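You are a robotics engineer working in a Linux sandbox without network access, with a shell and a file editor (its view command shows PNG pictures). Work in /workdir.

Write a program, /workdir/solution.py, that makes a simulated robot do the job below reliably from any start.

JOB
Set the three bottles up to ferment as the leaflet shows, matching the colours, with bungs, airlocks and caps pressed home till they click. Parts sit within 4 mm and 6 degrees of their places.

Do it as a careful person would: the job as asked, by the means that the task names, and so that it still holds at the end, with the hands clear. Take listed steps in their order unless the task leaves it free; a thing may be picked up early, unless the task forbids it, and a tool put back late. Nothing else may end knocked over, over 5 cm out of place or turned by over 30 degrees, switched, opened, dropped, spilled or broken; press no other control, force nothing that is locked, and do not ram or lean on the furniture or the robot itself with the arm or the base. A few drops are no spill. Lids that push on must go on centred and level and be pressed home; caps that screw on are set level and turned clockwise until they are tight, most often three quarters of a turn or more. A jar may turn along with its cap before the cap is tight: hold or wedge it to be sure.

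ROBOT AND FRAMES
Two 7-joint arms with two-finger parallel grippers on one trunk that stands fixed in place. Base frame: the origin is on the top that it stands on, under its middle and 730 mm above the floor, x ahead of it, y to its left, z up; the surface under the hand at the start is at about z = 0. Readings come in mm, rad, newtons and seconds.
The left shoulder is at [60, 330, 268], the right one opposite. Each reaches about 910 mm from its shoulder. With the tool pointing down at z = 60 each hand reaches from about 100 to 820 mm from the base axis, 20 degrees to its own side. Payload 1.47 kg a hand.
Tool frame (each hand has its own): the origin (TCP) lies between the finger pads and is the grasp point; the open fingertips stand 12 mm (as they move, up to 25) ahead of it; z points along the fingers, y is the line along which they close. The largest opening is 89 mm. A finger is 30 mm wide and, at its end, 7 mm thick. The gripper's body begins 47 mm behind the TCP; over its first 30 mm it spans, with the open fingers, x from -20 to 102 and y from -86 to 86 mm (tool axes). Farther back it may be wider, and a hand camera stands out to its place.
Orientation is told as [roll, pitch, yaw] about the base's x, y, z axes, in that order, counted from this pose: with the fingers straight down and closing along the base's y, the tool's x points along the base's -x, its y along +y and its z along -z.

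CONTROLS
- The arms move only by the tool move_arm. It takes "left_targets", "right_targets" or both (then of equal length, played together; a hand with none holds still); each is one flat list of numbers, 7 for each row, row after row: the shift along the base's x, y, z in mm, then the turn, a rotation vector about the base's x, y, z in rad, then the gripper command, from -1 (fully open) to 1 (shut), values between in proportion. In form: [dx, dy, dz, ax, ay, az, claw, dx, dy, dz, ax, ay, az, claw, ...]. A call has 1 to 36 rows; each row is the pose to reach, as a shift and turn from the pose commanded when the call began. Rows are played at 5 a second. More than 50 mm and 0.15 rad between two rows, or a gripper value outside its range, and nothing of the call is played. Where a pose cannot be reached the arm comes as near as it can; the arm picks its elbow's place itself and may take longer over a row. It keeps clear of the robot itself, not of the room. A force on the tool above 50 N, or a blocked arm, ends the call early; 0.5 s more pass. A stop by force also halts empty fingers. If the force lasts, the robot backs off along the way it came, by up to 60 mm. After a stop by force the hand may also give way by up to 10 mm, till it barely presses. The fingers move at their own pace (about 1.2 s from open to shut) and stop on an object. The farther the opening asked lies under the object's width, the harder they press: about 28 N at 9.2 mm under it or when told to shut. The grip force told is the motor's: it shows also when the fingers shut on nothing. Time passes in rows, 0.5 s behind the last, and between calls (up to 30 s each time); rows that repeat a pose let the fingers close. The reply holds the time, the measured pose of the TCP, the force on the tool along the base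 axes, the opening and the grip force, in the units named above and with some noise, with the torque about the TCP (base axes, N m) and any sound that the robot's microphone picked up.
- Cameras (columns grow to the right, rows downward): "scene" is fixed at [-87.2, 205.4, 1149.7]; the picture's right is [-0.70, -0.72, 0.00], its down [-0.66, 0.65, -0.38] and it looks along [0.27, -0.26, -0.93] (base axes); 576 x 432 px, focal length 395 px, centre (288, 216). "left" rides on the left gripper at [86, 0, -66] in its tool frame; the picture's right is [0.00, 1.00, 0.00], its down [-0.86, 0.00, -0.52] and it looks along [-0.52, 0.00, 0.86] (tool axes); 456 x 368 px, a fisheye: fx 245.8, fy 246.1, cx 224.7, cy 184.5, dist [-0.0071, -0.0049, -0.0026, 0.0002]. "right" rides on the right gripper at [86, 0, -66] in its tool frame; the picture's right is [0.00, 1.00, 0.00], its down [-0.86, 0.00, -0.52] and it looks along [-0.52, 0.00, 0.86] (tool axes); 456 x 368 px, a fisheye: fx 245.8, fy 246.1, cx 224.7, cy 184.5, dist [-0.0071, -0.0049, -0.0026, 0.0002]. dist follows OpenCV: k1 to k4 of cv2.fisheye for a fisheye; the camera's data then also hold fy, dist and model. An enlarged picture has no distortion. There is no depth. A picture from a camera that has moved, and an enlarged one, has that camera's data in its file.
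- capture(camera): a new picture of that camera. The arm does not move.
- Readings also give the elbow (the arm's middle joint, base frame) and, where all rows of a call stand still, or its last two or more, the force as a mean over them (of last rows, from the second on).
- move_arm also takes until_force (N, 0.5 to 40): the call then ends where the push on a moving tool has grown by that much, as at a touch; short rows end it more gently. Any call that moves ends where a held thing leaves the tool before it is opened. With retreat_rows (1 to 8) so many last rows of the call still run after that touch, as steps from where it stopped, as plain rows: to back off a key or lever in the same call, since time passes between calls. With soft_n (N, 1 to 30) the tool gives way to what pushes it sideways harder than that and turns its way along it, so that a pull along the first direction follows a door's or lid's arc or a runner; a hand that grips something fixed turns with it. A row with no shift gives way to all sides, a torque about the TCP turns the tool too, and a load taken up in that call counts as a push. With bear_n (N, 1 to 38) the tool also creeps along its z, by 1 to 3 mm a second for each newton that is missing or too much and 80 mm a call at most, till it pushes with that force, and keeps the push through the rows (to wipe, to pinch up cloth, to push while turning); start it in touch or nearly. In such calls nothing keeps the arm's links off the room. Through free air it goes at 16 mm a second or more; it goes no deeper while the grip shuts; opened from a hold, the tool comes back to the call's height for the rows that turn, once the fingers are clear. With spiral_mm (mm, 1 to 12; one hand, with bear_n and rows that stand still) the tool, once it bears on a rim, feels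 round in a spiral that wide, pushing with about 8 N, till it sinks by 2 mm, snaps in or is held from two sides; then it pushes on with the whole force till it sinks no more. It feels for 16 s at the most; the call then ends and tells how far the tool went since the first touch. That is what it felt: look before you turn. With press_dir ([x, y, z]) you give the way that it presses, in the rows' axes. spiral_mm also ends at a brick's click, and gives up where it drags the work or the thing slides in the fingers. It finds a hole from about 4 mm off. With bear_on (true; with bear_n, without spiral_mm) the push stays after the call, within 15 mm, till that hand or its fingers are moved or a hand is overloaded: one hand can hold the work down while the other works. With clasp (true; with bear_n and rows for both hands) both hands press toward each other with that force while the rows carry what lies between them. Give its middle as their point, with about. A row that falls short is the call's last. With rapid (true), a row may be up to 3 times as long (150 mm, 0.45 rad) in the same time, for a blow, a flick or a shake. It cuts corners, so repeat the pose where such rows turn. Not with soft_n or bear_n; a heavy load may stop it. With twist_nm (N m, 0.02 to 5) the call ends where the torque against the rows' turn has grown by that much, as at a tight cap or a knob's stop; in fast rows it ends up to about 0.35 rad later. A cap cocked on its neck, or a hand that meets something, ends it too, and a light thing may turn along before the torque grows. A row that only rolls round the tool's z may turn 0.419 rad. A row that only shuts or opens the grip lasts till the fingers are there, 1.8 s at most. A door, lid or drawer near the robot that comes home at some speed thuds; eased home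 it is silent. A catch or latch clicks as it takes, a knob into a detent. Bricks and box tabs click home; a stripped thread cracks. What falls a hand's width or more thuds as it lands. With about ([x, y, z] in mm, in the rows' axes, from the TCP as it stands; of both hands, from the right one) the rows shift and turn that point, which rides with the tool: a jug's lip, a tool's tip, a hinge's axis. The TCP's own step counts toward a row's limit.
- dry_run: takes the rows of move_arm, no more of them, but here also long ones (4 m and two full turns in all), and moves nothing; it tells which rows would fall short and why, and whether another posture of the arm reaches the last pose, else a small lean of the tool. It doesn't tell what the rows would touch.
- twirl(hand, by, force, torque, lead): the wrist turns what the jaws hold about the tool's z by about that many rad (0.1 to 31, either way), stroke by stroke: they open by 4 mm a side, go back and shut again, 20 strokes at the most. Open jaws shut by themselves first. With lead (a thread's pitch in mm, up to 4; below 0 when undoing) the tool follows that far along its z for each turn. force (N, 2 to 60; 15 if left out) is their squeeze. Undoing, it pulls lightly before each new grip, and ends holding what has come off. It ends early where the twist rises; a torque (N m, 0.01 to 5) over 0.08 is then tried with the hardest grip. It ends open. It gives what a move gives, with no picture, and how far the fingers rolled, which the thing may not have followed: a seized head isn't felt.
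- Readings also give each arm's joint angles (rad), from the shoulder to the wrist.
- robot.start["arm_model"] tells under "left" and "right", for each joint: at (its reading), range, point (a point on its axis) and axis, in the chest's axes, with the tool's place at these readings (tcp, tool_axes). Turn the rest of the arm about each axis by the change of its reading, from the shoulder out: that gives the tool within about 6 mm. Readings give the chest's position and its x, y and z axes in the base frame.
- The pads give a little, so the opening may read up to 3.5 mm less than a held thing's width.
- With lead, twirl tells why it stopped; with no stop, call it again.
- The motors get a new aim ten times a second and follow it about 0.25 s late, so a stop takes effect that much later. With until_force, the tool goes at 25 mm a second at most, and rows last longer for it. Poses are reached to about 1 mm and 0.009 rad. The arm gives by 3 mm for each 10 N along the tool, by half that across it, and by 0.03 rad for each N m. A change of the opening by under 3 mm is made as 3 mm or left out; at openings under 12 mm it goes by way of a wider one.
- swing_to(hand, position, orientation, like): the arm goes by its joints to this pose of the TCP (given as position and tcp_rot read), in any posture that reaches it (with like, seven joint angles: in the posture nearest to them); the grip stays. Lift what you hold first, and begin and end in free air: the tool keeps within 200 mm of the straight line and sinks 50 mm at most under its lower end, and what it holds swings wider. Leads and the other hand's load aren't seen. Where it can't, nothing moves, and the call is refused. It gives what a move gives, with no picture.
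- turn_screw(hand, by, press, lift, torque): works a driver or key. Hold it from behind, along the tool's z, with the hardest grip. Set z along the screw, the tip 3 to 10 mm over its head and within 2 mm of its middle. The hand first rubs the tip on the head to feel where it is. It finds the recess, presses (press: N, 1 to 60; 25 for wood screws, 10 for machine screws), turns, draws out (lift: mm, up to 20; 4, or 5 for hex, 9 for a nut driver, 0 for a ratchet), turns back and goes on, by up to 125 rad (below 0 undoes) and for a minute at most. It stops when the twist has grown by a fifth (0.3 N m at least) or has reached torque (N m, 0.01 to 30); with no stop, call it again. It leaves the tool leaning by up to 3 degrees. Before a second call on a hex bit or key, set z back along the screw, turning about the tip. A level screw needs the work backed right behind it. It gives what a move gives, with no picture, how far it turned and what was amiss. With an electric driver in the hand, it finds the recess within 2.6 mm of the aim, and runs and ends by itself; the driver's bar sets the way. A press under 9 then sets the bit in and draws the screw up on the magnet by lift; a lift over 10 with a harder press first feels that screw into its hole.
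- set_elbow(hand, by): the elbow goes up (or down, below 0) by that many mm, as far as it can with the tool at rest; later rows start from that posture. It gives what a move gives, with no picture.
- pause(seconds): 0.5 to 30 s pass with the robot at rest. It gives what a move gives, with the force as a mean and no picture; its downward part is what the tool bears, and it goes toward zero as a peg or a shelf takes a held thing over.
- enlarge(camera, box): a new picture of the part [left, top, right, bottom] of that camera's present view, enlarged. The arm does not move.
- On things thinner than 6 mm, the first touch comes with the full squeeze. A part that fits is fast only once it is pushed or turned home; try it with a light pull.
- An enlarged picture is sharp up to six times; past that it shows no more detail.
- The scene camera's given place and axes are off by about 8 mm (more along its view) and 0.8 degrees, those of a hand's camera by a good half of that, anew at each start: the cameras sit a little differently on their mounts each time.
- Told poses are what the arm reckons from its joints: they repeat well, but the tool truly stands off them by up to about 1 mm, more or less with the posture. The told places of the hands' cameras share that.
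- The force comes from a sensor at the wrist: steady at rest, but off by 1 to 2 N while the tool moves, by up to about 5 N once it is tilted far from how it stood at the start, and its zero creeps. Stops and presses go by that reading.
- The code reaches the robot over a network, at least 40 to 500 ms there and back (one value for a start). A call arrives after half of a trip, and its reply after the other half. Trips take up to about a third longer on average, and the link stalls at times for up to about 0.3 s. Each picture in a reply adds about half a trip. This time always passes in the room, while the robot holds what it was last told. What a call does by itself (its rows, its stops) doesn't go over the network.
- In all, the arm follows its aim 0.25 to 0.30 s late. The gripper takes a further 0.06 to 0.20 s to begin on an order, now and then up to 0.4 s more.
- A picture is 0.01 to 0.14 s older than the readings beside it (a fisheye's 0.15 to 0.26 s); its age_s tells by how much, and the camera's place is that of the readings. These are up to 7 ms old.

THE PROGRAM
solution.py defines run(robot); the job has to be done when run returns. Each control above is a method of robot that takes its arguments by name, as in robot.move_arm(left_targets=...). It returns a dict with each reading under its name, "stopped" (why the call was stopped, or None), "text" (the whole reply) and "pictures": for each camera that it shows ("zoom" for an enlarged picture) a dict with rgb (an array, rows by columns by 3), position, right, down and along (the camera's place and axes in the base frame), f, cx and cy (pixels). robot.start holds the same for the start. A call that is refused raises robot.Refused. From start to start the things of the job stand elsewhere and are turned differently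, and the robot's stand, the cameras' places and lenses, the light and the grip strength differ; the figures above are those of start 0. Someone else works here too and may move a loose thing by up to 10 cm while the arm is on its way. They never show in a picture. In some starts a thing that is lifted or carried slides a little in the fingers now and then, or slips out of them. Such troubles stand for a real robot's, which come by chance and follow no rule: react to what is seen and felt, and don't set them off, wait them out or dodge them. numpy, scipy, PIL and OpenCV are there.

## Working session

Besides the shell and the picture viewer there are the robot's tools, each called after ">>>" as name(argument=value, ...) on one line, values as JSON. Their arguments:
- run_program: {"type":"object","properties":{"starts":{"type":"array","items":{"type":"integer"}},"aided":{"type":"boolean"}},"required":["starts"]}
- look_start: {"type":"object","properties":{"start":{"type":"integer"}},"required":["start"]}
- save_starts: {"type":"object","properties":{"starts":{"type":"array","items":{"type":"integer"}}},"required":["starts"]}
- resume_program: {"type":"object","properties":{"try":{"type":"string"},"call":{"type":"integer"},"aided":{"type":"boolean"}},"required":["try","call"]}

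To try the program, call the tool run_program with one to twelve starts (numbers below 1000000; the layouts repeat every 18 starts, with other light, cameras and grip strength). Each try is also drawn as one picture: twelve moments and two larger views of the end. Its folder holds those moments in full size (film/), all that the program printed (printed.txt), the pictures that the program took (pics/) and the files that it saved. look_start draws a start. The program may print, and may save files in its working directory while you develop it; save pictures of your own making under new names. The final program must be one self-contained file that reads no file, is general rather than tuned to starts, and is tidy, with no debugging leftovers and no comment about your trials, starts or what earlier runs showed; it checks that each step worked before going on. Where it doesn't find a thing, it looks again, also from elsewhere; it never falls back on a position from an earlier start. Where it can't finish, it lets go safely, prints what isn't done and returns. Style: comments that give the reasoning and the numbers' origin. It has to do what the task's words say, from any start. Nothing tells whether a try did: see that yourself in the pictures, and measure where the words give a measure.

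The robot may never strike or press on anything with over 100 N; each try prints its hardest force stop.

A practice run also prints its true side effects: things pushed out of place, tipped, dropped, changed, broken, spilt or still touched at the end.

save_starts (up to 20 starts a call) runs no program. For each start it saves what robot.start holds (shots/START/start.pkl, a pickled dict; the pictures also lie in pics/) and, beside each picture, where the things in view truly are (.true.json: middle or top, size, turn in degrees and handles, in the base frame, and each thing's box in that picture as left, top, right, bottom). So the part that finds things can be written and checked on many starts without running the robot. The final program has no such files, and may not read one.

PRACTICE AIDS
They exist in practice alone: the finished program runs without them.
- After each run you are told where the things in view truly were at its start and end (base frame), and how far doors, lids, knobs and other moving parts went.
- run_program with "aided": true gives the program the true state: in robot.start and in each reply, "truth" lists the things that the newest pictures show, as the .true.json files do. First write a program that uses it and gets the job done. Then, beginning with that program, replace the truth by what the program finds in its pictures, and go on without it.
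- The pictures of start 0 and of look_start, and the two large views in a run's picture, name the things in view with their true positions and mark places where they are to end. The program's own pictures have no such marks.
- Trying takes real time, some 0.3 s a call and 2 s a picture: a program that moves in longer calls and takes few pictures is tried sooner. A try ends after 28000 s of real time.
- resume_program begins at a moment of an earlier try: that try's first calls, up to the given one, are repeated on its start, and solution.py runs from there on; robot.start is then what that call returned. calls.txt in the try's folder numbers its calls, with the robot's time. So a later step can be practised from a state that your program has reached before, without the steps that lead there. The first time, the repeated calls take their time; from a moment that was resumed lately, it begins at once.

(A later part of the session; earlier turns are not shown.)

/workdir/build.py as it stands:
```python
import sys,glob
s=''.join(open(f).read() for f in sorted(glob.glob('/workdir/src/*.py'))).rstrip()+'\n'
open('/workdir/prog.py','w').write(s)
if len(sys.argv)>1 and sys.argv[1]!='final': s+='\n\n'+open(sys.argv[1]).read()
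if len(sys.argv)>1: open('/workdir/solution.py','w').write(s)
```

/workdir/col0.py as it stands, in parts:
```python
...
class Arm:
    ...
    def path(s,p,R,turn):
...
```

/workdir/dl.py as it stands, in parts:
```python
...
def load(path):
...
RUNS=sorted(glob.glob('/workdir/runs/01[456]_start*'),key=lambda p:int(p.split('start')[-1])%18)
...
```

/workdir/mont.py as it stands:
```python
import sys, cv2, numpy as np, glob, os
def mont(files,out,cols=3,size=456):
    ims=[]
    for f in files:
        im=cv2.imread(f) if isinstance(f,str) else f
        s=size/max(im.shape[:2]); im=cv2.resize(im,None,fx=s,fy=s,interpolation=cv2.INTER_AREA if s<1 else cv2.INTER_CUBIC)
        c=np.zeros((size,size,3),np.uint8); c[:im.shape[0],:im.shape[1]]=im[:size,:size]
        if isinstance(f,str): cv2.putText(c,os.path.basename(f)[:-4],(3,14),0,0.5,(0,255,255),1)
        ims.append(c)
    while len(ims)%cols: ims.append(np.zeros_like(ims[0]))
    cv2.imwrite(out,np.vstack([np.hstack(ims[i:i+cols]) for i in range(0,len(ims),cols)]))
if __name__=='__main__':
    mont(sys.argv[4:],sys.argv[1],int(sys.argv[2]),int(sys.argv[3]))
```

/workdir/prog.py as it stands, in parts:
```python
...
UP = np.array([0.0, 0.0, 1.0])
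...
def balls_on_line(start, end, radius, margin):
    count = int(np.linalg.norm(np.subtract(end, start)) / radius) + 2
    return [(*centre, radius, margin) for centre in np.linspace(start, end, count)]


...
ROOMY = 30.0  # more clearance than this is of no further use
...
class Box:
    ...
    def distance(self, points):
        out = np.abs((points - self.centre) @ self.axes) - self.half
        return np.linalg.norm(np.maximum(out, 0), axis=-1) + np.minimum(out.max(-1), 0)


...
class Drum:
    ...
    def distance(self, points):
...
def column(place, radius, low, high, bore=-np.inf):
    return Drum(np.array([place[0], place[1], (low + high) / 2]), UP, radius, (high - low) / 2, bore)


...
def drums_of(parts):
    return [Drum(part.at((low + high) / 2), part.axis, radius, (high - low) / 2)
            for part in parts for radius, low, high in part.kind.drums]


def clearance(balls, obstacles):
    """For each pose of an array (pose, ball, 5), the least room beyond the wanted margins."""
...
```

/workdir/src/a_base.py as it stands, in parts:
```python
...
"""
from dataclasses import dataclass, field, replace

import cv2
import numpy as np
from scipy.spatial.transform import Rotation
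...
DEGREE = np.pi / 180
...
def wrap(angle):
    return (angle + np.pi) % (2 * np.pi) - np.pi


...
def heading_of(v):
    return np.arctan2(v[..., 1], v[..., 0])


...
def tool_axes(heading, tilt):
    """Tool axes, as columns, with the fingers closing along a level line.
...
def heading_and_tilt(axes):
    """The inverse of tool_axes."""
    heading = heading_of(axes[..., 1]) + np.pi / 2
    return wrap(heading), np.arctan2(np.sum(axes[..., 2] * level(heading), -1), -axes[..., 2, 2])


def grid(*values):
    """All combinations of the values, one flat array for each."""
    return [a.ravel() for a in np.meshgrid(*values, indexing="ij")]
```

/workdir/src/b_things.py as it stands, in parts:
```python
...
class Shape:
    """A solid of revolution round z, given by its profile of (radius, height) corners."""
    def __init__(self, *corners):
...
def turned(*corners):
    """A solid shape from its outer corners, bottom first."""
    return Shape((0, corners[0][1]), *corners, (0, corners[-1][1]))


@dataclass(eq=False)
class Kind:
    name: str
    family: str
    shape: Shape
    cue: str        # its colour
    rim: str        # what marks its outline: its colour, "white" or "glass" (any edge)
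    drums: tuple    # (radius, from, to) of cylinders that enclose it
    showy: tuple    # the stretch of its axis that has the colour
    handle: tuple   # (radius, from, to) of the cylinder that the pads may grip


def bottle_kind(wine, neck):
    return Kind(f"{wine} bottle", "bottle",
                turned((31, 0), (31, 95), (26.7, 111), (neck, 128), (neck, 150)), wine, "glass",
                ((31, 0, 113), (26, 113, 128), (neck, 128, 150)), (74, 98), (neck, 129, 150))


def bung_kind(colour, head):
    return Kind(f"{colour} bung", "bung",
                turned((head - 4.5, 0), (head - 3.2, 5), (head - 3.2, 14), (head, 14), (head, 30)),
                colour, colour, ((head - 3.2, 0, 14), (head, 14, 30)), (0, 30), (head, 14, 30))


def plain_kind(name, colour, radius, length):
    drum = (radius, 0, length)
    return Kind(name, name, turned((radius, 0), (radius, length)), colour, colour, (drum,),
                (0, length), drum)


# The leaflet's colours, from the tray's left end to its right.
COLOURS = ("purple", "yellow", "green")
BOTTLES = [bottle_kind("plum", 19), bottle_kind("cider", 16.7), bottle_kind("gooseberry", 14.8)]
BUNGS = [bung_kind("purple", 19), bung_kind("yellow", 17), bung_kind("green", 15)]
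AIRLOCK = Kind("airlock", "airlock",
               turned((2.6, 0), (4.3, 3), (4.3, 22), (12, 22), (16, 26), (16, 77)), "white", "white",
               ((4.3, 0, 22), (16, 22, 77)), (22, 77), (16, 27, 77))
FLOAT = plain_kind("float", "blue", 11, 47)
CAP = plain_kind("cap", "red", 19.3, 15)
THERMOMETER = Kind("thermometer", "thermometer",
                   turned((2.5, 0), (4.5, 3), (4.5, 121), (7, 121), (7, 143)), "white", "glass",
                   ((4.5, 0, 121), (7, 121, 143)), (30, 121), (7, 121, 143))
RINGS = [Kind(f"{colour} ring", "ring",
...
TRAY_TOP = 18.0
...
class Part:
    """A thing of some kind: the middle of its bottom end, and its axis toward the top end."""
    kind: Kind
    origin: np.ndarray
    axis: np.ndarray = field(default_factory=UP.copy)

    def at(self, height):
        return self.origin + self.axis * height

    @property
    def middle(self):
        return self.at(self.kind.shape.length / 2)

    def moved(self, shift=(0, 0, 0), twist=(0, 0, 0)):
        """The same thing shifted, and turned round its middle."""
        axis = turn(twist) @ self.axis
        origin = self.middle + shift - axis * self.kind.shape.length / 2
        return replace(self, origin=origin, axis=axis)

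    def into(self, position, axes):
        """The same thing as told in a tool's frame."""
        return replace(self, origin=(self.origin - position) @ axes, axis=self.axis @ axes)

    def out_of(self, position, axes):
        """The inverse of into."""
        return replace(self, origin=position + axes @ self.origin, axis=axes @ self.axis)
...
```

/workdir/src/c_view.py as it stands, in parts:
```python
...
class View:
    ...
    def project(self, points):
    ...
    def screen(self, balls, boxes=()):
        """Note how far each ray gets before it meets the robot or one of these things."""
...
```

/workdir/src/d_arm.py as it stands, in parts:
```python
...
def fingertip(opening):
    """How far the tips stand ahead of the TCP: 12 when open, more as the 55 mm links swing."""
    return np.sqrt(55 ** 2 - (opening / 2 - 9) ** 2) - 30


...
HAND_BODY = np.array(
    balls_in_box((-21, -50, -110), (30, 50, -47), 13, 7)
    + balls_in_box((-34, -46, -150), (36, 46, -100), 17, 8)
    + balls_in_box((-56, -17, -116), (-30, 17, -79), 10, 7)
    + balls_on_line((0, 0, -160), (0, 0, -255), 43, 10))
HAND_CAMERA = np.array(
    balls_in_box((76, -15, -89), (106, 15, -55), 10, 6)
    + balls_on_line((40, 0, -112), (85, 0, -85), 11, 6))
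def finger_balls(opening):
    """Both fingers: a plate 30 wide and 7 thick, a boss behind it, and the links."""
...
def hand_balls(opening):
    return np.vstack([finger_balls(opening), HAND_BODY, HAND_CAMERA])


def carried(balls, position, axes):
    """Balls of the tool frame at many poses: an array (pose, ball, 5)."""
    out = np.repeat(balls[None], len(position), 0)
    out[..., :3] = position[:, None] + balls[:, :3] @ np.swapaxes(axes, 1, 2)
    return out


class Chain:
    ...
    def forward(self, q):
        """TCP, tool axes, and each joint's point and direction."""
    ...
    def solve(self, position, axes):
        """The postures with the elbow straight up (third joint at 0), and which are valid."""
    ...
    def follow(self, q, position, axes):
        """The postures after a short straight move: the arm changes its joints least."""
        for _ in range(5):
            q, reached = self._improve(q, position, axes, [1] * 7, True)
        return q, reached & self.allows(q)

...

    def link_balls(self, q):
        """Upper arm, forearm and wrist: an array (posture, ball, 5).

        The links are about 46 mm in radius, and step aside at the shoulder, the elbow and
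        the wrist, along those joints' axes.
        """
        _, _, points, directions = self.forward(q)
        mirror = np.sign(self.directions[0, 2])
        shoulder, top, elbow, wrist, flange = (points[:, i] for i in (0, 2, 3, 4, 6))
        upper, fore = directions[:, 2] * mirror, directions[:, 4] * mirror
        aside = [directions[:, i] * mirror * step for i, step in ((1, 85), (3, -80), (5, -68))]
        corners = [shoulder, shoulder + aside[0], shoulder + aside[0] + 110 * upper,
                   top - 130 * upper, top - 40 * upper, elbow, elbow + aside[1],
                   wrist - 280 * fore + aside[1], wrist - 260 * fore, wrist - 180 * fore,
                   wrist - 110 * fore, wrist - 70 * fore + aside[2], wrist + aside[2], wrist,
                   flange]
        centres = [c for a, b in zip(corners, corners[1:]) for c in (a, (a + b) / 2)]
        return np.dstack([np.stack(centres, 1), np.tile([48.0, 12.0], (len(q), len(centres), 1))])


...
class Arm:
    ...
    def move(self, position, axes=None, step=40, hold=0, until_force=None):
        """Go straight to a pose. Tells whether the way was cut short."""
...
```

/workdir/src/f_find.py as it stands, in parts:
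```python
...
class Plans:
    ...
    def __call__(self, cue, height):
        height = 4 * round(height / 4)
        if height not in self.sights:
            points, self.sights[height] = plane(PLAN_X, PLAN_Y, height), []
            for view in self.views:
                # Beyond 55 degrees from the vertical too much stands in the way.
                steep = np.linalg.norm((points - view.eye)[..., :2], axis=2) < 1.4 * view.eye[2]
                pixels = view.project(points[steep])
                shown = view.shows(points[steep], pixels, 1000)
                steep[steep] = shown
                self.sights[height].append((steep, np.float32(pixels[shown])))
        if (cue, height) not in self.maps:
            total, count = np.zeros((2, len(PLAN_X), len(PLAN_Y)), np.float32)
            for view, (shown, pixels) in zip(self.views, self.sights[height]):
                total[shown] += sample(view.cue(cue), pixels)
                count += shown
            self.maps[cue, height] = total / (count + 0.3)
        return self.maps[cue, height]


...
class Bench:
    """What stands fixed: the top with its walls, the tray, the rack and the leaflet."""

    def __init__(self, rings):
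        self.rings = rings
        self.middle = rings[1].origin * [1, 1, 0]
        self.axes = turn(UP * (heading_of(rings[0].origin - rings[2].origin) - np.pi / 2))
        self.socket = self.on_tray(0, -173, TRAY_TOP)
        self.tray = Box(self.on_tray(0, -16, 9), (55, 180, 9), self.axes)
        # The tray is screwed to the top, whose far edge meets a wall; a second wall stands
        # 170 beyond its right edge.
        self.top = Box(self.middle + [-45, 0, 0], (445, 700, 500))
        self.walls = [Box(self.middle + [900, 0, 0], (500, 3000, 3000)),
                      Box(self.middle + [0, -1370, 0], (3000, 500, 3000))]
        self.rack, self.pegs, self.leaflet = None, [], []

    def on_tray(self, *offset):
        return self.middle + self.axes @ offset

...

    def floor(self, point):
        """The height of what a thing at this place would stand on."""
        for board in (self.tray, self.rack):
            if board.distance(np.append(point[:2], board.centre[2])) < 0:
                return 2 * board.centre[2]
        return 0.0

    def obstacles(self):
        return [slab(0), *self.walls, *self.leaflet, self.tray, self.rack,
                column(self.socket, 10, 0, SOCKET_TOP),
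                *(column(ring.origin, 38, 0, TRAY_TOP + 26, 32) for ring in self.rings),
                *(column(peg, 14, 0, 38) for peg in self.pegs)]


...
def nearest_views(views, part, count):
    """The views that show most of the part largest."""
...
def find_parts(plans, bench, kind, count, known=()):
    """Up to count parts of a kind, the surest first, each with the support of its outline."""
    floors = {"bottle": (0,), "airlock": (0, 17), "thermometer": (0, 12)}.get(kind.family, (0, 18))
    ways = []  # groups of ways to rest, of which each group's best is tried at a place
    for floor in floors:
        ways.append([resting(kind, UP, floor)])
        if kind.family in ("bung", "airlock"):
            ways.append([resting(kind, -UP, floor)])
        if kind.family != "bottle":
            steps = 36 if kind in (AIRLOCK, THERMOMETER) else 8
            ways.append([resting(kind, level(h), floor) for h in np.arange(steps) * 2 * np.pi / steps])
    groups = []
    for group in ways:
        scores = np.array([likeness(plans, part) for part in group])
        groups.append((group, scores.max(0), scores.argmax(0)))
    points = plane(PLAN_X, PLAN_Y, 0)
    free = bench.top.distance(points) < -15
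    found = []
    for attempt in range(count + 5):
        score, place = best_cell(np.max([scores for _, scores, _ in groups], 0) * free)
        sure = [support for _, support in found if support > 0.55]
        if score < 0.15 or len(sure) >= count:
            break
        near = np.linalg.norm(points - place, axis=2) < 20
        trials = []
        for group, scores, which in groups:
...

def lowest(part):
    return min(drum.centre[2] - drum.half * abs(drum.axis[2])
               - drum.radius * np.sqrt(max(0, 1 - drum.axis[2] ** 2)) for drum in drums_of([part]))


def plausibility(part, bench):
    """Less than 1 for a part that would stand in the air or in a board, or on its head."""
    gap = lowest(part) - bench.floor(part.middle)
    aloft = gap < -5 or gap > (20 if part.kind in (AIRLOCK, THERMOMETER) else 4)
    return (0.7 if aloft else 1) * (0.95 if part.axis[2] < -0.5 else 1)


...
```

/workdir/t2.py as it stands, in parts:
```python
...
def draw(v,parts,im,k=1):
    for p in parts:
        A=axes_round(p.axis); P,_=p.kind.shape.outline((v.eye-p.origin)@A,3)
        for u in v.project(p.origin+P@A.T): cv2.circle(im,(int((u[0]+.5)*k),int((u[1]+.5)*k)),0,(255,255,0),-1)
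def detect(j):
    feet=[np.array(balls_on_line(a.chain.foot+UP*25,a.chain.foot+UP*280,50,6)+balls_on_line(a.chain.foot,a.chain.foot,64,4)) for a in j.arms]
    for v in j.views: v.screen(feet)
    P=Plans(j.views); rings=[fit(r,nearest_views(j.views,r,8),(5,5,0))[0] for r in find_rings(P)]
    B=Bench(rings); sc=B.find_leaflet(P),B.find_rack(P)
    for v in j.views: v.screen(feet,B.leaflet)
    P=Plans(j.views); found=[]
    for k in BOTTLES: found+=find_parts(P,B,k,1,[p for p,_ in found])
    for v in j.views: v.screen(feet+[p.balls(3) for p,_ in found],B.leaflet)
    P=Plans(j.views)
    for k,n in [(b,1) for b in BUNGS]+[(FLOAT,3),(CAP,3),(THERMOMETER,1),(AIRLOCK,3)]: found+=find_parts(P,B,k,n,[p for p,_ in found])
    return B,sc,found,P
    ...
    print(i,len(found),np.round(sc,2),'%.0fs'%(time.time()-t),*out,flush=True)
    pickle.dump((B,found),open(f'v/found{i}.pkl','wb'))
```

View /workdir/v/a.png

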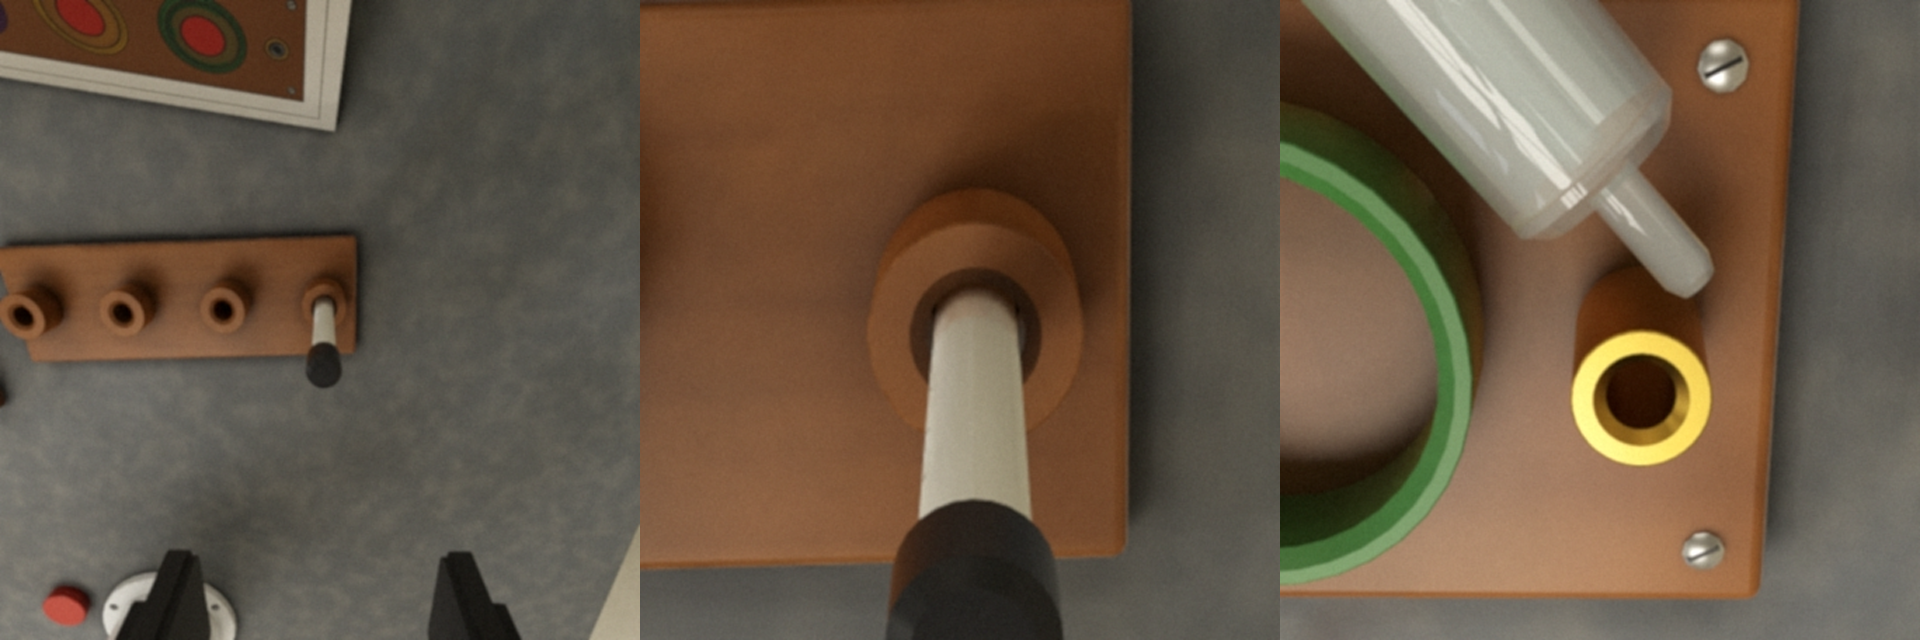

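```bash
cd /workdir
python3 - <<'E'
s=open('src/b_things.py').read()
s=s.replace("""turned((2.5, 0), (4.5, 3), (4.5, 121), (7, 121), (7, 143)), "white", "glass",
                   ((4.5, 0, 121), (7, 121, 143))""","""turned((3, 0), (5, 3), (5, 125), (7, 125), (7, 143)), "white", "glass",
                   ((5, 0, 125), (7, 125, 143))""")
open('src/b_things.py','w').write(s)
s=open('src/f_find.py').read()
s=s.replace("np.float32(pixels[shown])))","np.float16(pixels[shown])))")
s=s.replace("""    free = bench.top.distance(points) < -15
""","""    free = bench.free(points)
""")
s=s.replace("""    def floor(self, point):""","""    def free(self, points):
        \"\"\"Which points of the top a loose part's middle can be over.\"\"\"
        taken = [self.leaflet[1], Box(np.array([-30, 0, 0]), (60, 40, 9)),
                 *(column(foot, 62, -9, 9) for foot in self.feet)]
        return (self.top.distance(points) < -15) & np.all([t.distance(points) > 8 for t in taken], 0)

    def floor(self, point):""")
s=s.replace("""    def __init__(self, rings):
        self.rings = rings""","""    def __init__(self, rings, feet):
        self.rings, self.feet = rings, feet""")
s=s.replace("(0, -173, TRAY_TOP)","(0, -171, TRAY_TOP)")
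s=s.replace("""{"bottle": (0,), "airlock": (0, 17), "thermometer": (0, 12)}.get(kind.family, (0, 18))""","""(0, 12) if kind is THERMOMETER else (0, TRAY_TOP)""")
open('src/f_find.py','w').write(s)
s=open('t2.py').read()
s=s.replace("B=Bench(rings)","B=Bench(rings,[a.chain.foot for a in j.arms])").replace("'wb'))","'wb')); del j,P; import gc; gc.collect()")
open('t2.py','w').write(s)
E
python3 build.py; (python3 t2.py 0 1 2 3 4 5 6 7 8  > v/o1.txt 2>&1 & python3 t2.py 9 10 11 12 13 14 15 16 17 > v/o2.txt 2>&1; wait); cat v/o1.txt v/o2.txt
```

```text
0 16 [0.47 0.76] 27s plu0.90 cid0.60 goo0.82 pur0.85 yel0.88 gre0.88 flo0.91 flo0.83 flo0.78 cap0.75 cap0.74 cap0.66 the0.76[ERR [-2. -1. -3.] at [ 360. -479.   81.] tilt 1/0] air0.93 air0.84 air0.77
1 16 [0.52 0.78] 27s plu0.69 cid0.80 goo0.59 pur0.89 yel0.84 gre0.92 flo0.93 flo0.87 flo0.65 cap0.88 cap0.83 cap0.73 the0.73[ERR [-1. -0. -3.] at [ 380. -341.   81.] tilt 0/0] air0.95 air0.80 air0.76
2 16 [0.42 0.79] 28s plu0.71 cid0.63 goo0.82 pur0.96 yel0.86 gre0.83 flo0.88 flo0.82 flo0.82 cap0.90 cap0.87 cap0.81 the0.72[ERR [ 1.  3. -4.] at [ 458. -436.   80.] tilt 3/0] air0.89 air0.76 air0.71
3 16 [0.57 0.77] 25s plu0.76 cid0.85 goo0.46 pur0.90 yel0.91 gre0.84 flo0.92 flo0.91 flo0.83 cap0.91 cap0.88 cap0.87 the0.75[ERR [-0.  2. -3.] at [ 383. -266.   81.] tilt 1/0] air0.80 air0.72 air0.68
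4 16 [0.35 0.71] 26s plu0.40[ERR [ 2.  4. -0.] at [192. 407.  75.] tilt 0/0] cid0.70 goo0.91 pur0.76 yel0.85 gre0.90 flo0.92 flo0.74 flo0.70 cap0.89 cap0.82 cap0.77 the0.76 air0.65 air0.63[ERR [ 0.  3. -2.] at [394. -24.  14.] tilt 94/91] air0.62
5 16 [0.52 0.79] 27s plu0.64 cid0.83 goo0.60 pur0.88 yel0.80 gre0.95 flo0.90 flo0.86 flo0.86 cap0.90 cap0.86 cap0.82 the0.77 air0.85 air0.71[ERR [-2.  0.  4.] at [ 490. -335.   20.] tilt 85/91] air0.56[ERR [-3. -2. -1.] at [ 244. -307.   15.] tilt 96/91]
6 16 [0.54 0.78] 28s plu0.65 cid0.95 goo0.72 pur0.86 yel0.93 gre0.85 flo0.90 flo0.88 flo0.87 cap0.92 cap0.89 cap0.85 the0.73[ERR [-1. -3. -0.] at [ 456. -354.   84.] tilt 1/0] air0.76 air0.74 air0.55[ERR [-1. -1.  1.] at [ 154. -147.   17.] tilt 85/91]
7 16 [0.51 0.76] 31s plu0.86 cid0.44[ERR [-2.  4. -0.] at [164. 131.  75.] tilt 0/0] goo0.85 pur0.93 yel0.81 gre0.80 flo0.90 flo0.86 flo0.74 cap0.90 cap0.89 cap0.16[ERR [-22.  23.  29.] at [ 454. -276.   37.] tilt 90/0] the0.74[ERR [-2. -1. -3.] at [ 362. -448.   81.] tilt 1/0] air0.87 air0.83 air0.73
8 16 [0.43 0.78] 27s plu0.60 cid0.60 goo0.65 pur0.85 yel0.83 gre0.87 flo0.79 flo0.76 flo0.75 cap0.80[ERR [ 2. -3. -1.] at [ 184. -445.    7.] tilt 0/0] cap0.73 cap0.70[ERR [ 3. -0. -1.] at [ 398. -549.    7.] tilt 0/0] the0.71[ERR [ 3.  3. -2.] at [ 429. -477.   82.] tilt 1/0] air0.82 air0.66 air0.62[ERR [-1. -2. -2.] at [ 248. -302.   14.] tilt 89/91]
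9 16 [0.59 0.74] 27s plu0.59[ERR [ 0.  3. -0.] at [219. 623.  75.] tilt 0/0] cid0.77 goo0.43 pur0.90 yel0.84 gre0.90 flo0.93 flo0.89 flo0.84 cap0.92 cap0.90 cap0.76 the0.72 air0.94 air0.87 air0.79
10 16 [0.59 0.79] 27s plu0.94 cid0.69 goo0.81 pur0.89 yel0.95 gre0.92 flo0.93 flo0.90 flo0.89 cap0.94 cap0.89 cap0.88 the0.71 air0.78 air0.72 air0.61
11 16 [0.45 0.78] 29s plu0.73 cid0.41 goo0.35 pur0.87 yel0.75 gre0.92 flo0.91 flo0.90 flo0.70 cap0.93 cap0.79 cap0.77 the0.76[ERR [-0.  1. -4.] at [ 500. -318.   80.] tilt 0/0] air0.66 air0.64 air0.60[ERR [-4.  0. -3.] at [166. -81.  13.] tilt 94/90]
12 16 [0.55 0.78] 25s plu0.75 cid0.84 goo0.59 pur0.88 yel0.75 gre0.80 flo0.87 flo0.86 flo0.74 cap0.77 cap0.74 cap0.72 the0.68[ERR [ 0.  1. -4.] at [ 334. -215.   80.] tilt 0/0] air0.94 air0.91 air0.73[ERR [ 0. -3. -3.] at [471. -92.  13.] tilt 91/90]
13 16 [0.52 0.8 ] 28s plu0.93 cid0.72 goo0.81 pur0.79 yel0.89 gre0.95 flo0.94 flo0.90 flo0.89 cap0.89 cap0.83 cap0.81 the0.69[ERR [-1.  2. -4.] at [ 448. -429.   80.] tilt 3/0] air0.92 air0.56 air0.52
14 16 [0.54 0.78] 27s plu0.65 cid0.59 goo0.85 pur0.91 yel0.80 gre0.87 flo0.90 flo0.88 flo0.86 cap0.93 cap0.90 cap0.89 the0.76[ERR [-1. -0. -3.] at [ 357. -424.   81.] tilt 0/0] air0.74 air0.72 air0.56
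15 16 [0.52 0.75] 27s plu0.51 cid0.66 goo0.84 pur0.90 yel0.90 gre0.96 flo0.91 flo0.86 flo0.69 cap0.91 cap0.85 cap0.84 the0.74[ERR [-1.  1. -3.] at [ 326. -416.   81.] tilt 0/0] air0.86 air0.71 air0.69
16 16 [0.44 0.69] 31s plu0.37[ERR [ 3.  2. -0.] at [415. 353.  75.] tilt 0/0] cid0.57 goo0.56 pur0.87 yel0.90 gre0.85 flo0.90 flo0.90 flo0.82 cap0.90 cap0.88 cap0.85 the0.78[ERR [-2. -0. -3.] at [ 396. -467.   81.] tilt 1/0] air0.74 air0.56 air0.54
17 16 [0.56 0.76] 27s plu0.71 cid0.61 goo0.47 pur0.92 yel0.89 gre0.81 flo0.81 flo0.77 flo0.71 cap0.93 cap0.88 cap0.80 the0.73 air0.84 air0.76 air0.57
```

```bash
cd /workdir && cat > t7.py <<'E'
from t2 import *
ims=[]
for a in sys.argv[1:]:
    i,x,y=map(int,a.split(',')); j=load(RUNS[i]); B,found=pickle.load(open(f'v/found{i}.pkl','rb'))
    feet=[np.array(balls_on_line(a.chain.foot+UP*25,a.chain.foot+UP*280,50,6)) for a in j.arms]
    for v in j.views: v.screen(feet,B.leaflet)
    p=Part(CAP,np.array([x,y,10.]))
    for v in nearest_views(j.views,p,3):
        u=v.project(p.origin).astype(int); k=4; im=cv2.resize(v.rgb[...,::-1],None,fx=k,fy=k,interpolation=cv2.INTER_CUBIC); draw(v,[p for p,_ in found],im,k)
        im=cv2.copyMakeBorder(im,160,160,160,160,0)[u[1]*k:u[1]*k+320,u[0]*k:u[0]*k+320].copy(); cv2.putText(im,str(i),(5,20),0,.6,(0,255,255),1); ims.append(im)
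    del j
mont(ims,'v/a.png',6,320)
E
python3 - <<'E'
import pickle,glob
from dl import RUNS
for i in (7,12,14,16,0,2,8,9,15):
    D=pickle.load(open(RUNS[i]+'/data.pkl','rb')); print(i,[(t['centre'],t['tilt']) for t in D['truth'] if t['name']=='airlock'])
E
```

```text
7 [([206.0, -354.0, 31.0], 90), ([500.0, -36.0, 16.0], 91), ([402.0, -99.0, 57.0], 0)]
12 [([488.0, 54.0, 16.0], 91), ([471.0, -89.0, 16.0], 90), ([500.0, -34.0, 16.0], 90)]
14 [([293.0, -343.0, 16.0], 90), ([254.0, -218.0, 16.0], 91), ([308.0, -104.0, 19.0], 96)]
16 [([172.0, 4.0, 16.0], 91), ([134.0, -140.0, 16.0], 91), ([401.0, -336.0, 19.0], 73)]
0 [([245.0, -476.0, 16.0], 91), ([302.0, -110.0, 34.0], 90), ([381.0, -204.0, 34.0], 90)]
2 [([315.0, -301.0, 16.0], 91), ([336.0, 9.0, 34.0], 90), ([481.0, -80.0, 16.0], 90)]
8 [([249.0, -300.0, 16.0], 91), ([439.0, -190.0, 33.0], 90), ([363.0, -279.0, 16.0], 91)]
9 [([336.0, 204.0, 34.0], 90), ([219.0, -99.0, 16.0], 90), ([359.0, -113.0, 16.0], 91)]
15 [([242.0, -161.0, 16.0], 91), ([393.0, 31.0, 34.0], 90), ([355.0, -457.0, 16.0], 90)]
```

```bash
cd /workdir && python3 t7.py 7,206,-354 7,402,-99 14,308,-104 16,401,-336 12,485,-60 2,336,9 8,439,-190 9,336,204
```

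```text
(no output)
```

View /workdir/v/a.png

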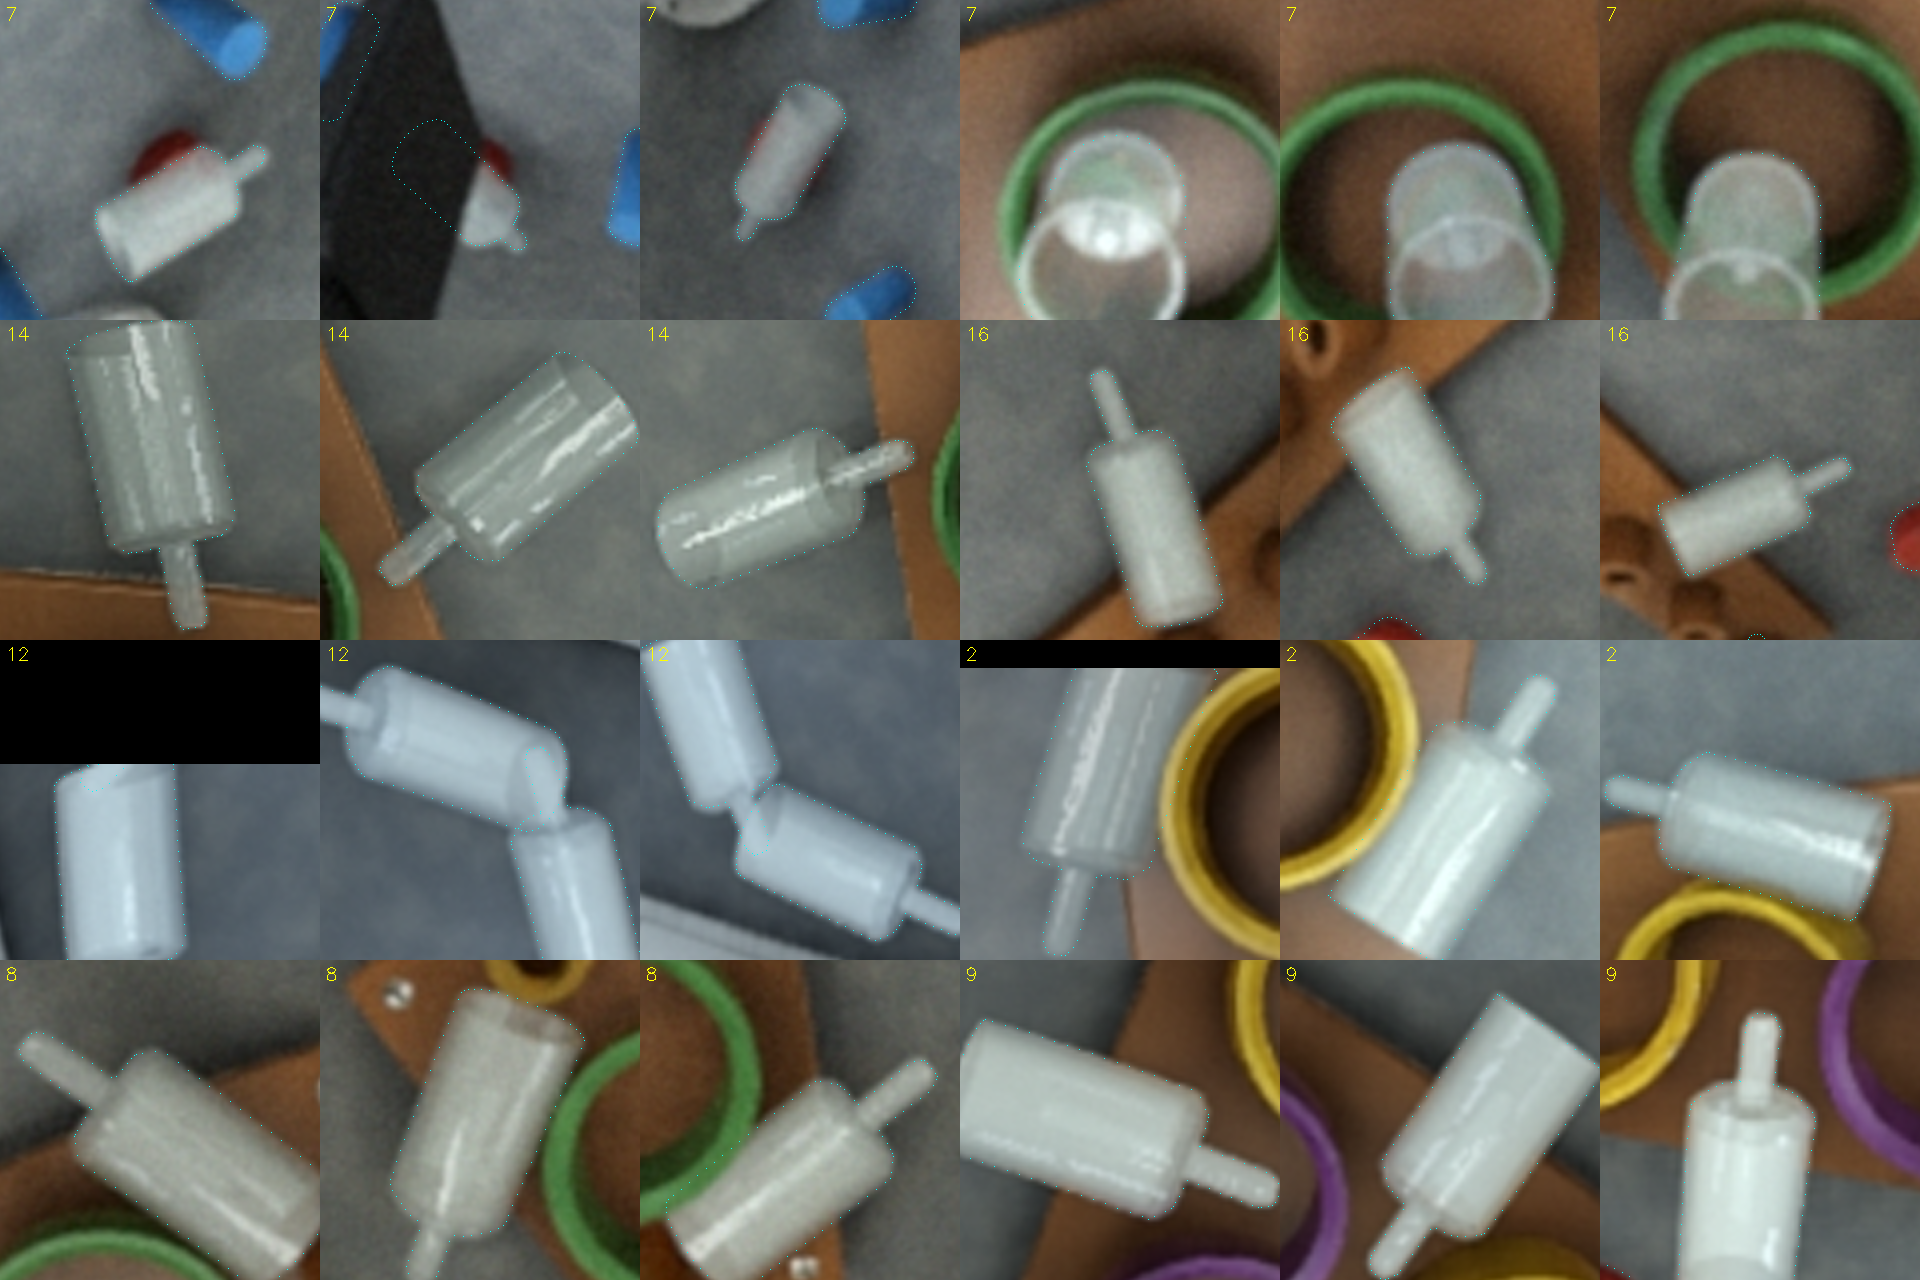

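```bash
cd /workdir && python3 - <<'E'
s=open('src/a_base.py').read()
s=s.replace("from dataclasses import dataclass, field, replace\n","from dataclasses import dataclass, field, replace\nfrom functools import lru_cache\nfrom itertools import permutations, product\n")
open('src/a_base.py','w').write(s)
s=open('src/b_things.py').read()
a=s.index('@dataclass(eq=False)\nclass Kind'); b=s.index('@dataclass(eq=False)\nclass Part')
s=s[:a]+'''@dataclass(eq=False)
class Kind:
    name: str
    family: str
    shape: Shape
    cue: str           # its colour
    rim: str           # what marks its outline: its colour, "white" or "glass" (any edge)
    drums: tuple       # (radius, from, to) of cylinders that enclose it
    showy: tuple = ()  # the stretch of its axis that has the colour
    grips: tuple = ()  # (radius, height, how far the fingertips reach past), the best first


def bottle_kind(wine, neck):
    # The glass is frosted, so the wine's colour shows best round its surface.
    shape = turned((31, 0), (31, 95), (26.7, 111), (neck, 128), (neck, 150))
    return Kind(f"{wine} bottle", "bottle", shape, wine, "glass",
                ((31, 0, 113), (26, 113, 125), (neck, 125, 150)), (74, 98), ((neck, 141, 9),))


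def bung_kind(colour, head):
    shape = turned((head - 4.5, 0), (head - 3.2, 5), (head - 3.2, 14), (head, 14), (head, 30))
    return Kind(f"{colour} bung", "bung", shape, colour, colour,
                ((head - 3.2, 0, 14), (head, 14, 30)), (0, 30), ((head, 22, 6),))


# The leaflet's colours, from the tray's left end to its right.
COLOURS = ("purple", "yellow", "green")
BOTTLES = [bottle_kind("plum", 19), bottle_kind("cider", 16.7), bottle_kind("gooseberry", 14.8)]
BUNGS = [bung_kind("purple", 19), bung_kind("yellow", 17), bung_kind("green", 15)]
AIRLOCK = Kind("airlock", "airlock",
               turned((2.6, 0), (4.3, 3), (4.3, 22), (12, 22), (16, 26), (16, 77)),
               "white", "white", ((4.3, 0, 22), (16, 22, 77)), (22, 77),
               (*((16, height, 7) for height in (60, 50, 69, 40, 32)), (4.3, 5, 5)))
FLOAT = Kind("float", "float", turned((11, 0), (11, 47)), "blue", "blue", ((11, 0, 47),), (0, 47),
             ((11, 42, 5), (11, 24, 6), (11, 8, 6)))
CAP = Kind("cap", "cap", turned((19.3, 0), (19.3, 15)), "red", "red", ((19.3, 0, 15),), (0, 15),
           ((19.3, 8, 5),))
THERMOMETER = Kind("thermometer", "thermometer",
                   turned((3, 0), (5, 3), (5, 125), (7, 125), (7, 143)), "white", "glass",
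                   ((5, 0, 125), (7, 125, 143)), (30, 121), ((7, 135, 7), (5, 95, 3)))
RINGS = [Kind(f"{colour} ring", "ring",
              Shape((32.1, 0), (37.9, 0), (37.9, 25), (35.1, 25), (32.1, 22)), colour, colour,
              ((37.9, 0, 25),)) for colour in COLOURS]
# Only the socket's top face shines; its side looks like the wood.
SOCKET = Kind("socket", "socket", Shape((7.4, 0), (10.6, 0), (10.6, 0.2), (7.4, 0.2)),
              "yellow", "glass", ((10.6, -34, 0),))

TRAY_TOP = 18.0
RING_PITCH = 105.0
SOCKET_TOP = 52.0


@dataclass
class Seat:
    """Heights of a part's bottom end on its way into its place."""
    entry: float    # where it would stand on the rim, if it missed the hole
    release: float  # where it is let go
    home: float
    clicks: bool = False


# A push fit rests 1 to 2 mm over its home. The fingers cannot follow a float into the
# airlock, so it sinks the last 15 mm by itself.
SEATS = {"bottle": Seat(43, 18, 18), "bung": Seat(168, 155, 154, True),
         "airlock": Seat(184, 163, 162, True), "float": Seat(239, 204, 189),
         "cap": Seat(239, 232, 230, True), "thermometer": Seat(SOCKET_TOP, 18, 18)}


'''+s[b:]
s=s.replace('''    def moved(self, shift''','''    @property
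    def heights(self):
        """Those of its lowest and its highest point."""
        spread = np.sqrt(max(0, 1 - self.axis[2] ** 2))
        ends = [self.at(height)[2] + side * radius * spread for radius, *span in self.kind.drums
                for height in span for side in (-1, 1)]
        return min(ends), max(ends)

    def moved(self, shift''')
open('src/b_things.py','w').write(s)
s=open('src/f_find.py').read()
a=s.index('def lowest(part)'); b=s.index('def plausibility')
s=s[:a]+s[b:]
s=s.replace("lowest(part)","part.heights[0]")
s=s.replace("self.socket = self.on_tray(0, -171, TRAY_TOP)","self.socket = Part(SOCKET, self.on_tray(0, -171, SOCKET_TOP))")
s=s.replace("column(self.socket, 10, 0, SOCKET_TOP),","*drums_of([self.socket]),")
open('src/f_find.py','w').write(s)
E
cat > src/g_plan.py <<'E'
# ---------------------------------------------------------------------------- grasps

NOTCH = 15 * DEGREE  # the step of the headings and tilts that are tried
GAP = 4.5            # between a pad and the part, as the fingers pass it


@dataclass(eq=False)
class Hold:
    """A way to have a part between the pads."""
    part: Part      # in the tool frame
    contact: float  # the place on its axis that is gripped
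    lean: float     # the tool's tilt while the part is upright
    width: float
    cost: float


@dataclass(eq=False)
class Stance:
    """A pose of the hand at a part, which it comes to and leaves straight from above."""
    hold: Hold
    heading: float
    rise: float
    posture: np.ndarray  # at the upper end
    cost: float


@lru_cache(None)
def holds_of(kind, cramped):
    """All holds in which only the pads touch; for cramped places also those near a pad's edge."""
    holds = []
    edges = product((0, -8, 8), (0, 3)) if cramped else [(0, 0)]
    for (aside, short), (rank, (radius, contact, past)), lean in product(
            edges, enumerate(kind.grips if cramped else kind.grips[:2]), np.arange(-12, 12) * NOTCH):
        axis = np.array([np.sin(lean), 0, -np.cos(lean)])
        point = np.array([aside, 0, fingertip(2 * radius) - past + short])
        part = Part(kind, point - axis * contact, axis)
        if clearance(hand_balls(2 * radius + 3.2)[None], drums_of([part]))[0] >= 0:
            cost = 0.5 * rank + abs(aside) / 8 + short / 2 + 3 * (radius < 5)
            holds.append(Hold(part, contact, lean, 2 * radius, cost))
    return holds


def stands(part):
    return abs(part.axis[2]) > np.cos(10 * DEGREE)


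def poses_at(part, holds, headings):
    """The tool's poses that give these holds. A lying part sets the heading, but for its sign."""
    slope = np.full(len(holds), 0.0 if part.axis[2] > 0 else np.pi)
    if not stands(part):
        own = heading_of(part.axis)
        sign = np.where(np.cos(headings - own) > 0, 1, -1)
        headings, slope = own + (sign < 0) * np.pi, sign * np.arccos(part.axis[2])
    axes = tool_axes(headings, wrap(np.array([hold.lean for hold in holds]) - slope))
    gripped = np.array([(part.at(hold.contact), hold.part.at(hold.contact)) for hold in holds])
    return gripped[:, 0] - (axes @ gripped[:, 1, :, None])[..., 0], axes


def hand_room(position, axes, width, obstacles):
    """The room of the fingers over the top, of the fingers beside things, and of the rest.

    The first obstacle is the top. The tips reach lowest once they have closed.
    """
    closed = carried(finger_balls(width), position, axes)
    fingers = np.hstack([closed, carried(finger_balls(width + 2 * GAP), position, axes)])
    body = carried(np.vstack([HAND_BODY, HAND_CAMERA]), position, axes)
    return np.array([clearance(closed, obstacles[:1]), clearance(fingers, obstacles[1:]),
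                     clearance(body, obstacles)])


def stances(arm, part, holds, obstacles, clear_height):
    """The best stance for each hold that the arm can take; the tips come from clear_height."""
    headings = np.arange(24) * NOTCH if stands(part) else heading_of(part.axis) + np.array([0, np.pi])
    index, heading = grid(np.arange(len(holds)), headings)
    position, axes = poses_at(part, [holds[i] for i in index], heading)
    tilt = np.abs(heading_and_tilt(axes)[1])
    width = np.array([hold.width for hold in holds])[index]
    rise = np.maximum(clear_height - position[:, 2] - axes[:, 2, 2] * 22 + 15 * np.sin(tilt), 30)
    # The wrist lies 250 behind the TCP and reaches 670 from the shoulder.
    stretch = np.linalg.norm(position - 250 * axes[..., 2] - arm.chain.shoulder, axis=1)
    cost = np.where((tilt < 65 * DEGREE) & (stretch < 670), 2 * tilt ** 2 + tilt, np.inf)
    for own in set(width):
        now = np.flatnonzero((cost < np.inf) & (width == own))
        floor, fingers, body = hand_room(position[now], axes[now], own, obstacles)
        fits = (floor > 0.7) & (fingers > 0) & (body > 0)
        cost[now] += np.where(fits, 4 / (1 + np.abs(fingers)) + 12 / (3 + np.abs(body)), np.inf)
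    now = np.flatnonzero(cost < np.inf)
    if not len(now):
        return {}
    upper, valid = arm.chain.solve(position[now] + np.outer(rise[now], UP), axes[now])
    q, room, strain = upper, ROOMY, 0
    for share in (1, 0.6, 0.25, 0):
        there = position[now] + np.outer(rise[now] * share, UP)
        q, reached = arm.chain.follow(q, there, axes[now])
        valid &= reached & (clearance(carried(HAND_BODY, there, axes[now]), obstacles) > 0)
        room = np.minimum(room, clearance(arm.chain.link_balls(q)[:, 9:], obstacles))
        strain = np.maximum(strain, arm.chain.strain(q))
    cost[now] += np.where(valid & (room > 0), 10 / (5 + np.abs(room)) + strain, np.inf)
    best = {}
    for i, posture in zip(now, upper):
        hold = holds[index[i]]
        if cost[i] < (best[hold].cost if hold in best else np.inf):
            best[hold] = Stance(hold, heading[i], rise[i], posture, cost[i])
    return best


@dataclass(eq=False)
class Move:
    """One part taken from where it is to a target."""
    arm: Arm
    part: Part
    target: Part
    pick: Stance
    place: Stance

    @property
    def cost(self):
        return self.pick.hold.cost + self.pick.cost + self.place.cost


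def cheapest(moves):
    return min(moves, key=lambda move: move.cost, default=None)


E
python3 - <<'E'
s=open('/workdir/src/d_arm.py').read()
s=s.replace('''    def link_balls(self, q):''','''    def strain(self, q):
        """A cost for postures near those bounds, where corrections may no longer fit in."""
        slack = np.minimum(q - self.limits[:, 0], self.limits[:, 1] - q).min(1)
        return 6 * np.maximum(0.45 - slack, 0) + 5 * np.maximum(1.3 - q[:, 3], 0)

    def link_balls(self, q):''')
open('/workdir/src/d_arm.py','w').write(s)
E
python3 build.py; python3 - <<'E'
import sys; sys.path.insert(0,'/workdir')
from dl import *
j=load(RUNS[0]); print(j.left.chain.limits, len(hand_balls(40)),len(finger_balls(40)))
for k in (BOTTLES[0],BUNGS[0],AIRLOCK,FLOAT,CAP,THERMOMETER): print(k.name,len(holds_of(k,False)),len(holds_of(k,True)),sorted({round(np.degrees(h.lean)) for h in holds_of(k,False)}))
q=np.array([[0,0,0,a,0,0,0.] for a in (.35,.7,1,1.3)]); t,_,p,_=j.left.chain.forward(q); print(np.linalg.norm(p[:,4]-j.left.chain.shoulder,axis=1),np.linalg.norm(p[:,4]-t,axis=1))
E
```

```text
[[-3.05  3.05]
 [-2.02  2.06]
 [-3.05  3.05]
 [-0.05  3.16]
 [-3.05  3.05]
 [-1.66  3.11]
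 [-3.05  3.05]] 200 104
plum bottle 7 56 [-90, -30, -15, 0, 15, 30, 90]
purple bung 24 144 [-180, -165, -150, -135, -120, -105, -90, -75, -60, -45, -30, -15, 0, 15, 30, 45, 60, 75, 90, 105, 120, 135, 150, 165]
airlock 45 762 [-180, -165, -150, -135, -120, -105, -90, -75, -60, -45, -30, -15, 0, 15, 30, 45, 60, 75, 90, 105, 120, 135, 150, 165]
float 48 432 [-180, -165, -150, -135, -120, -105, -90, -75, -60, -45, -30, -15, 0, 15, 30, 45, 60, 75, 90, 105, 120, 135, 150, 165]
cap 24 144 [-180, -165, -150, -135, -120, -105, -90, -75, -60, -45, -30, -15, 0, 15, 30, 45, 60, 75, 90, 105, 120, 135, 150, 165]
thermometer 34 202 [-150, -135, -120, -105, -90, -75, -60, -45, -30, -15, 0, 15, 30, 45, 60, 75, 90, 105, 120, 135, 150]
[648.63 641.59 620.05 584.7 ] [258.23 258.23 258.23 258.23]
```

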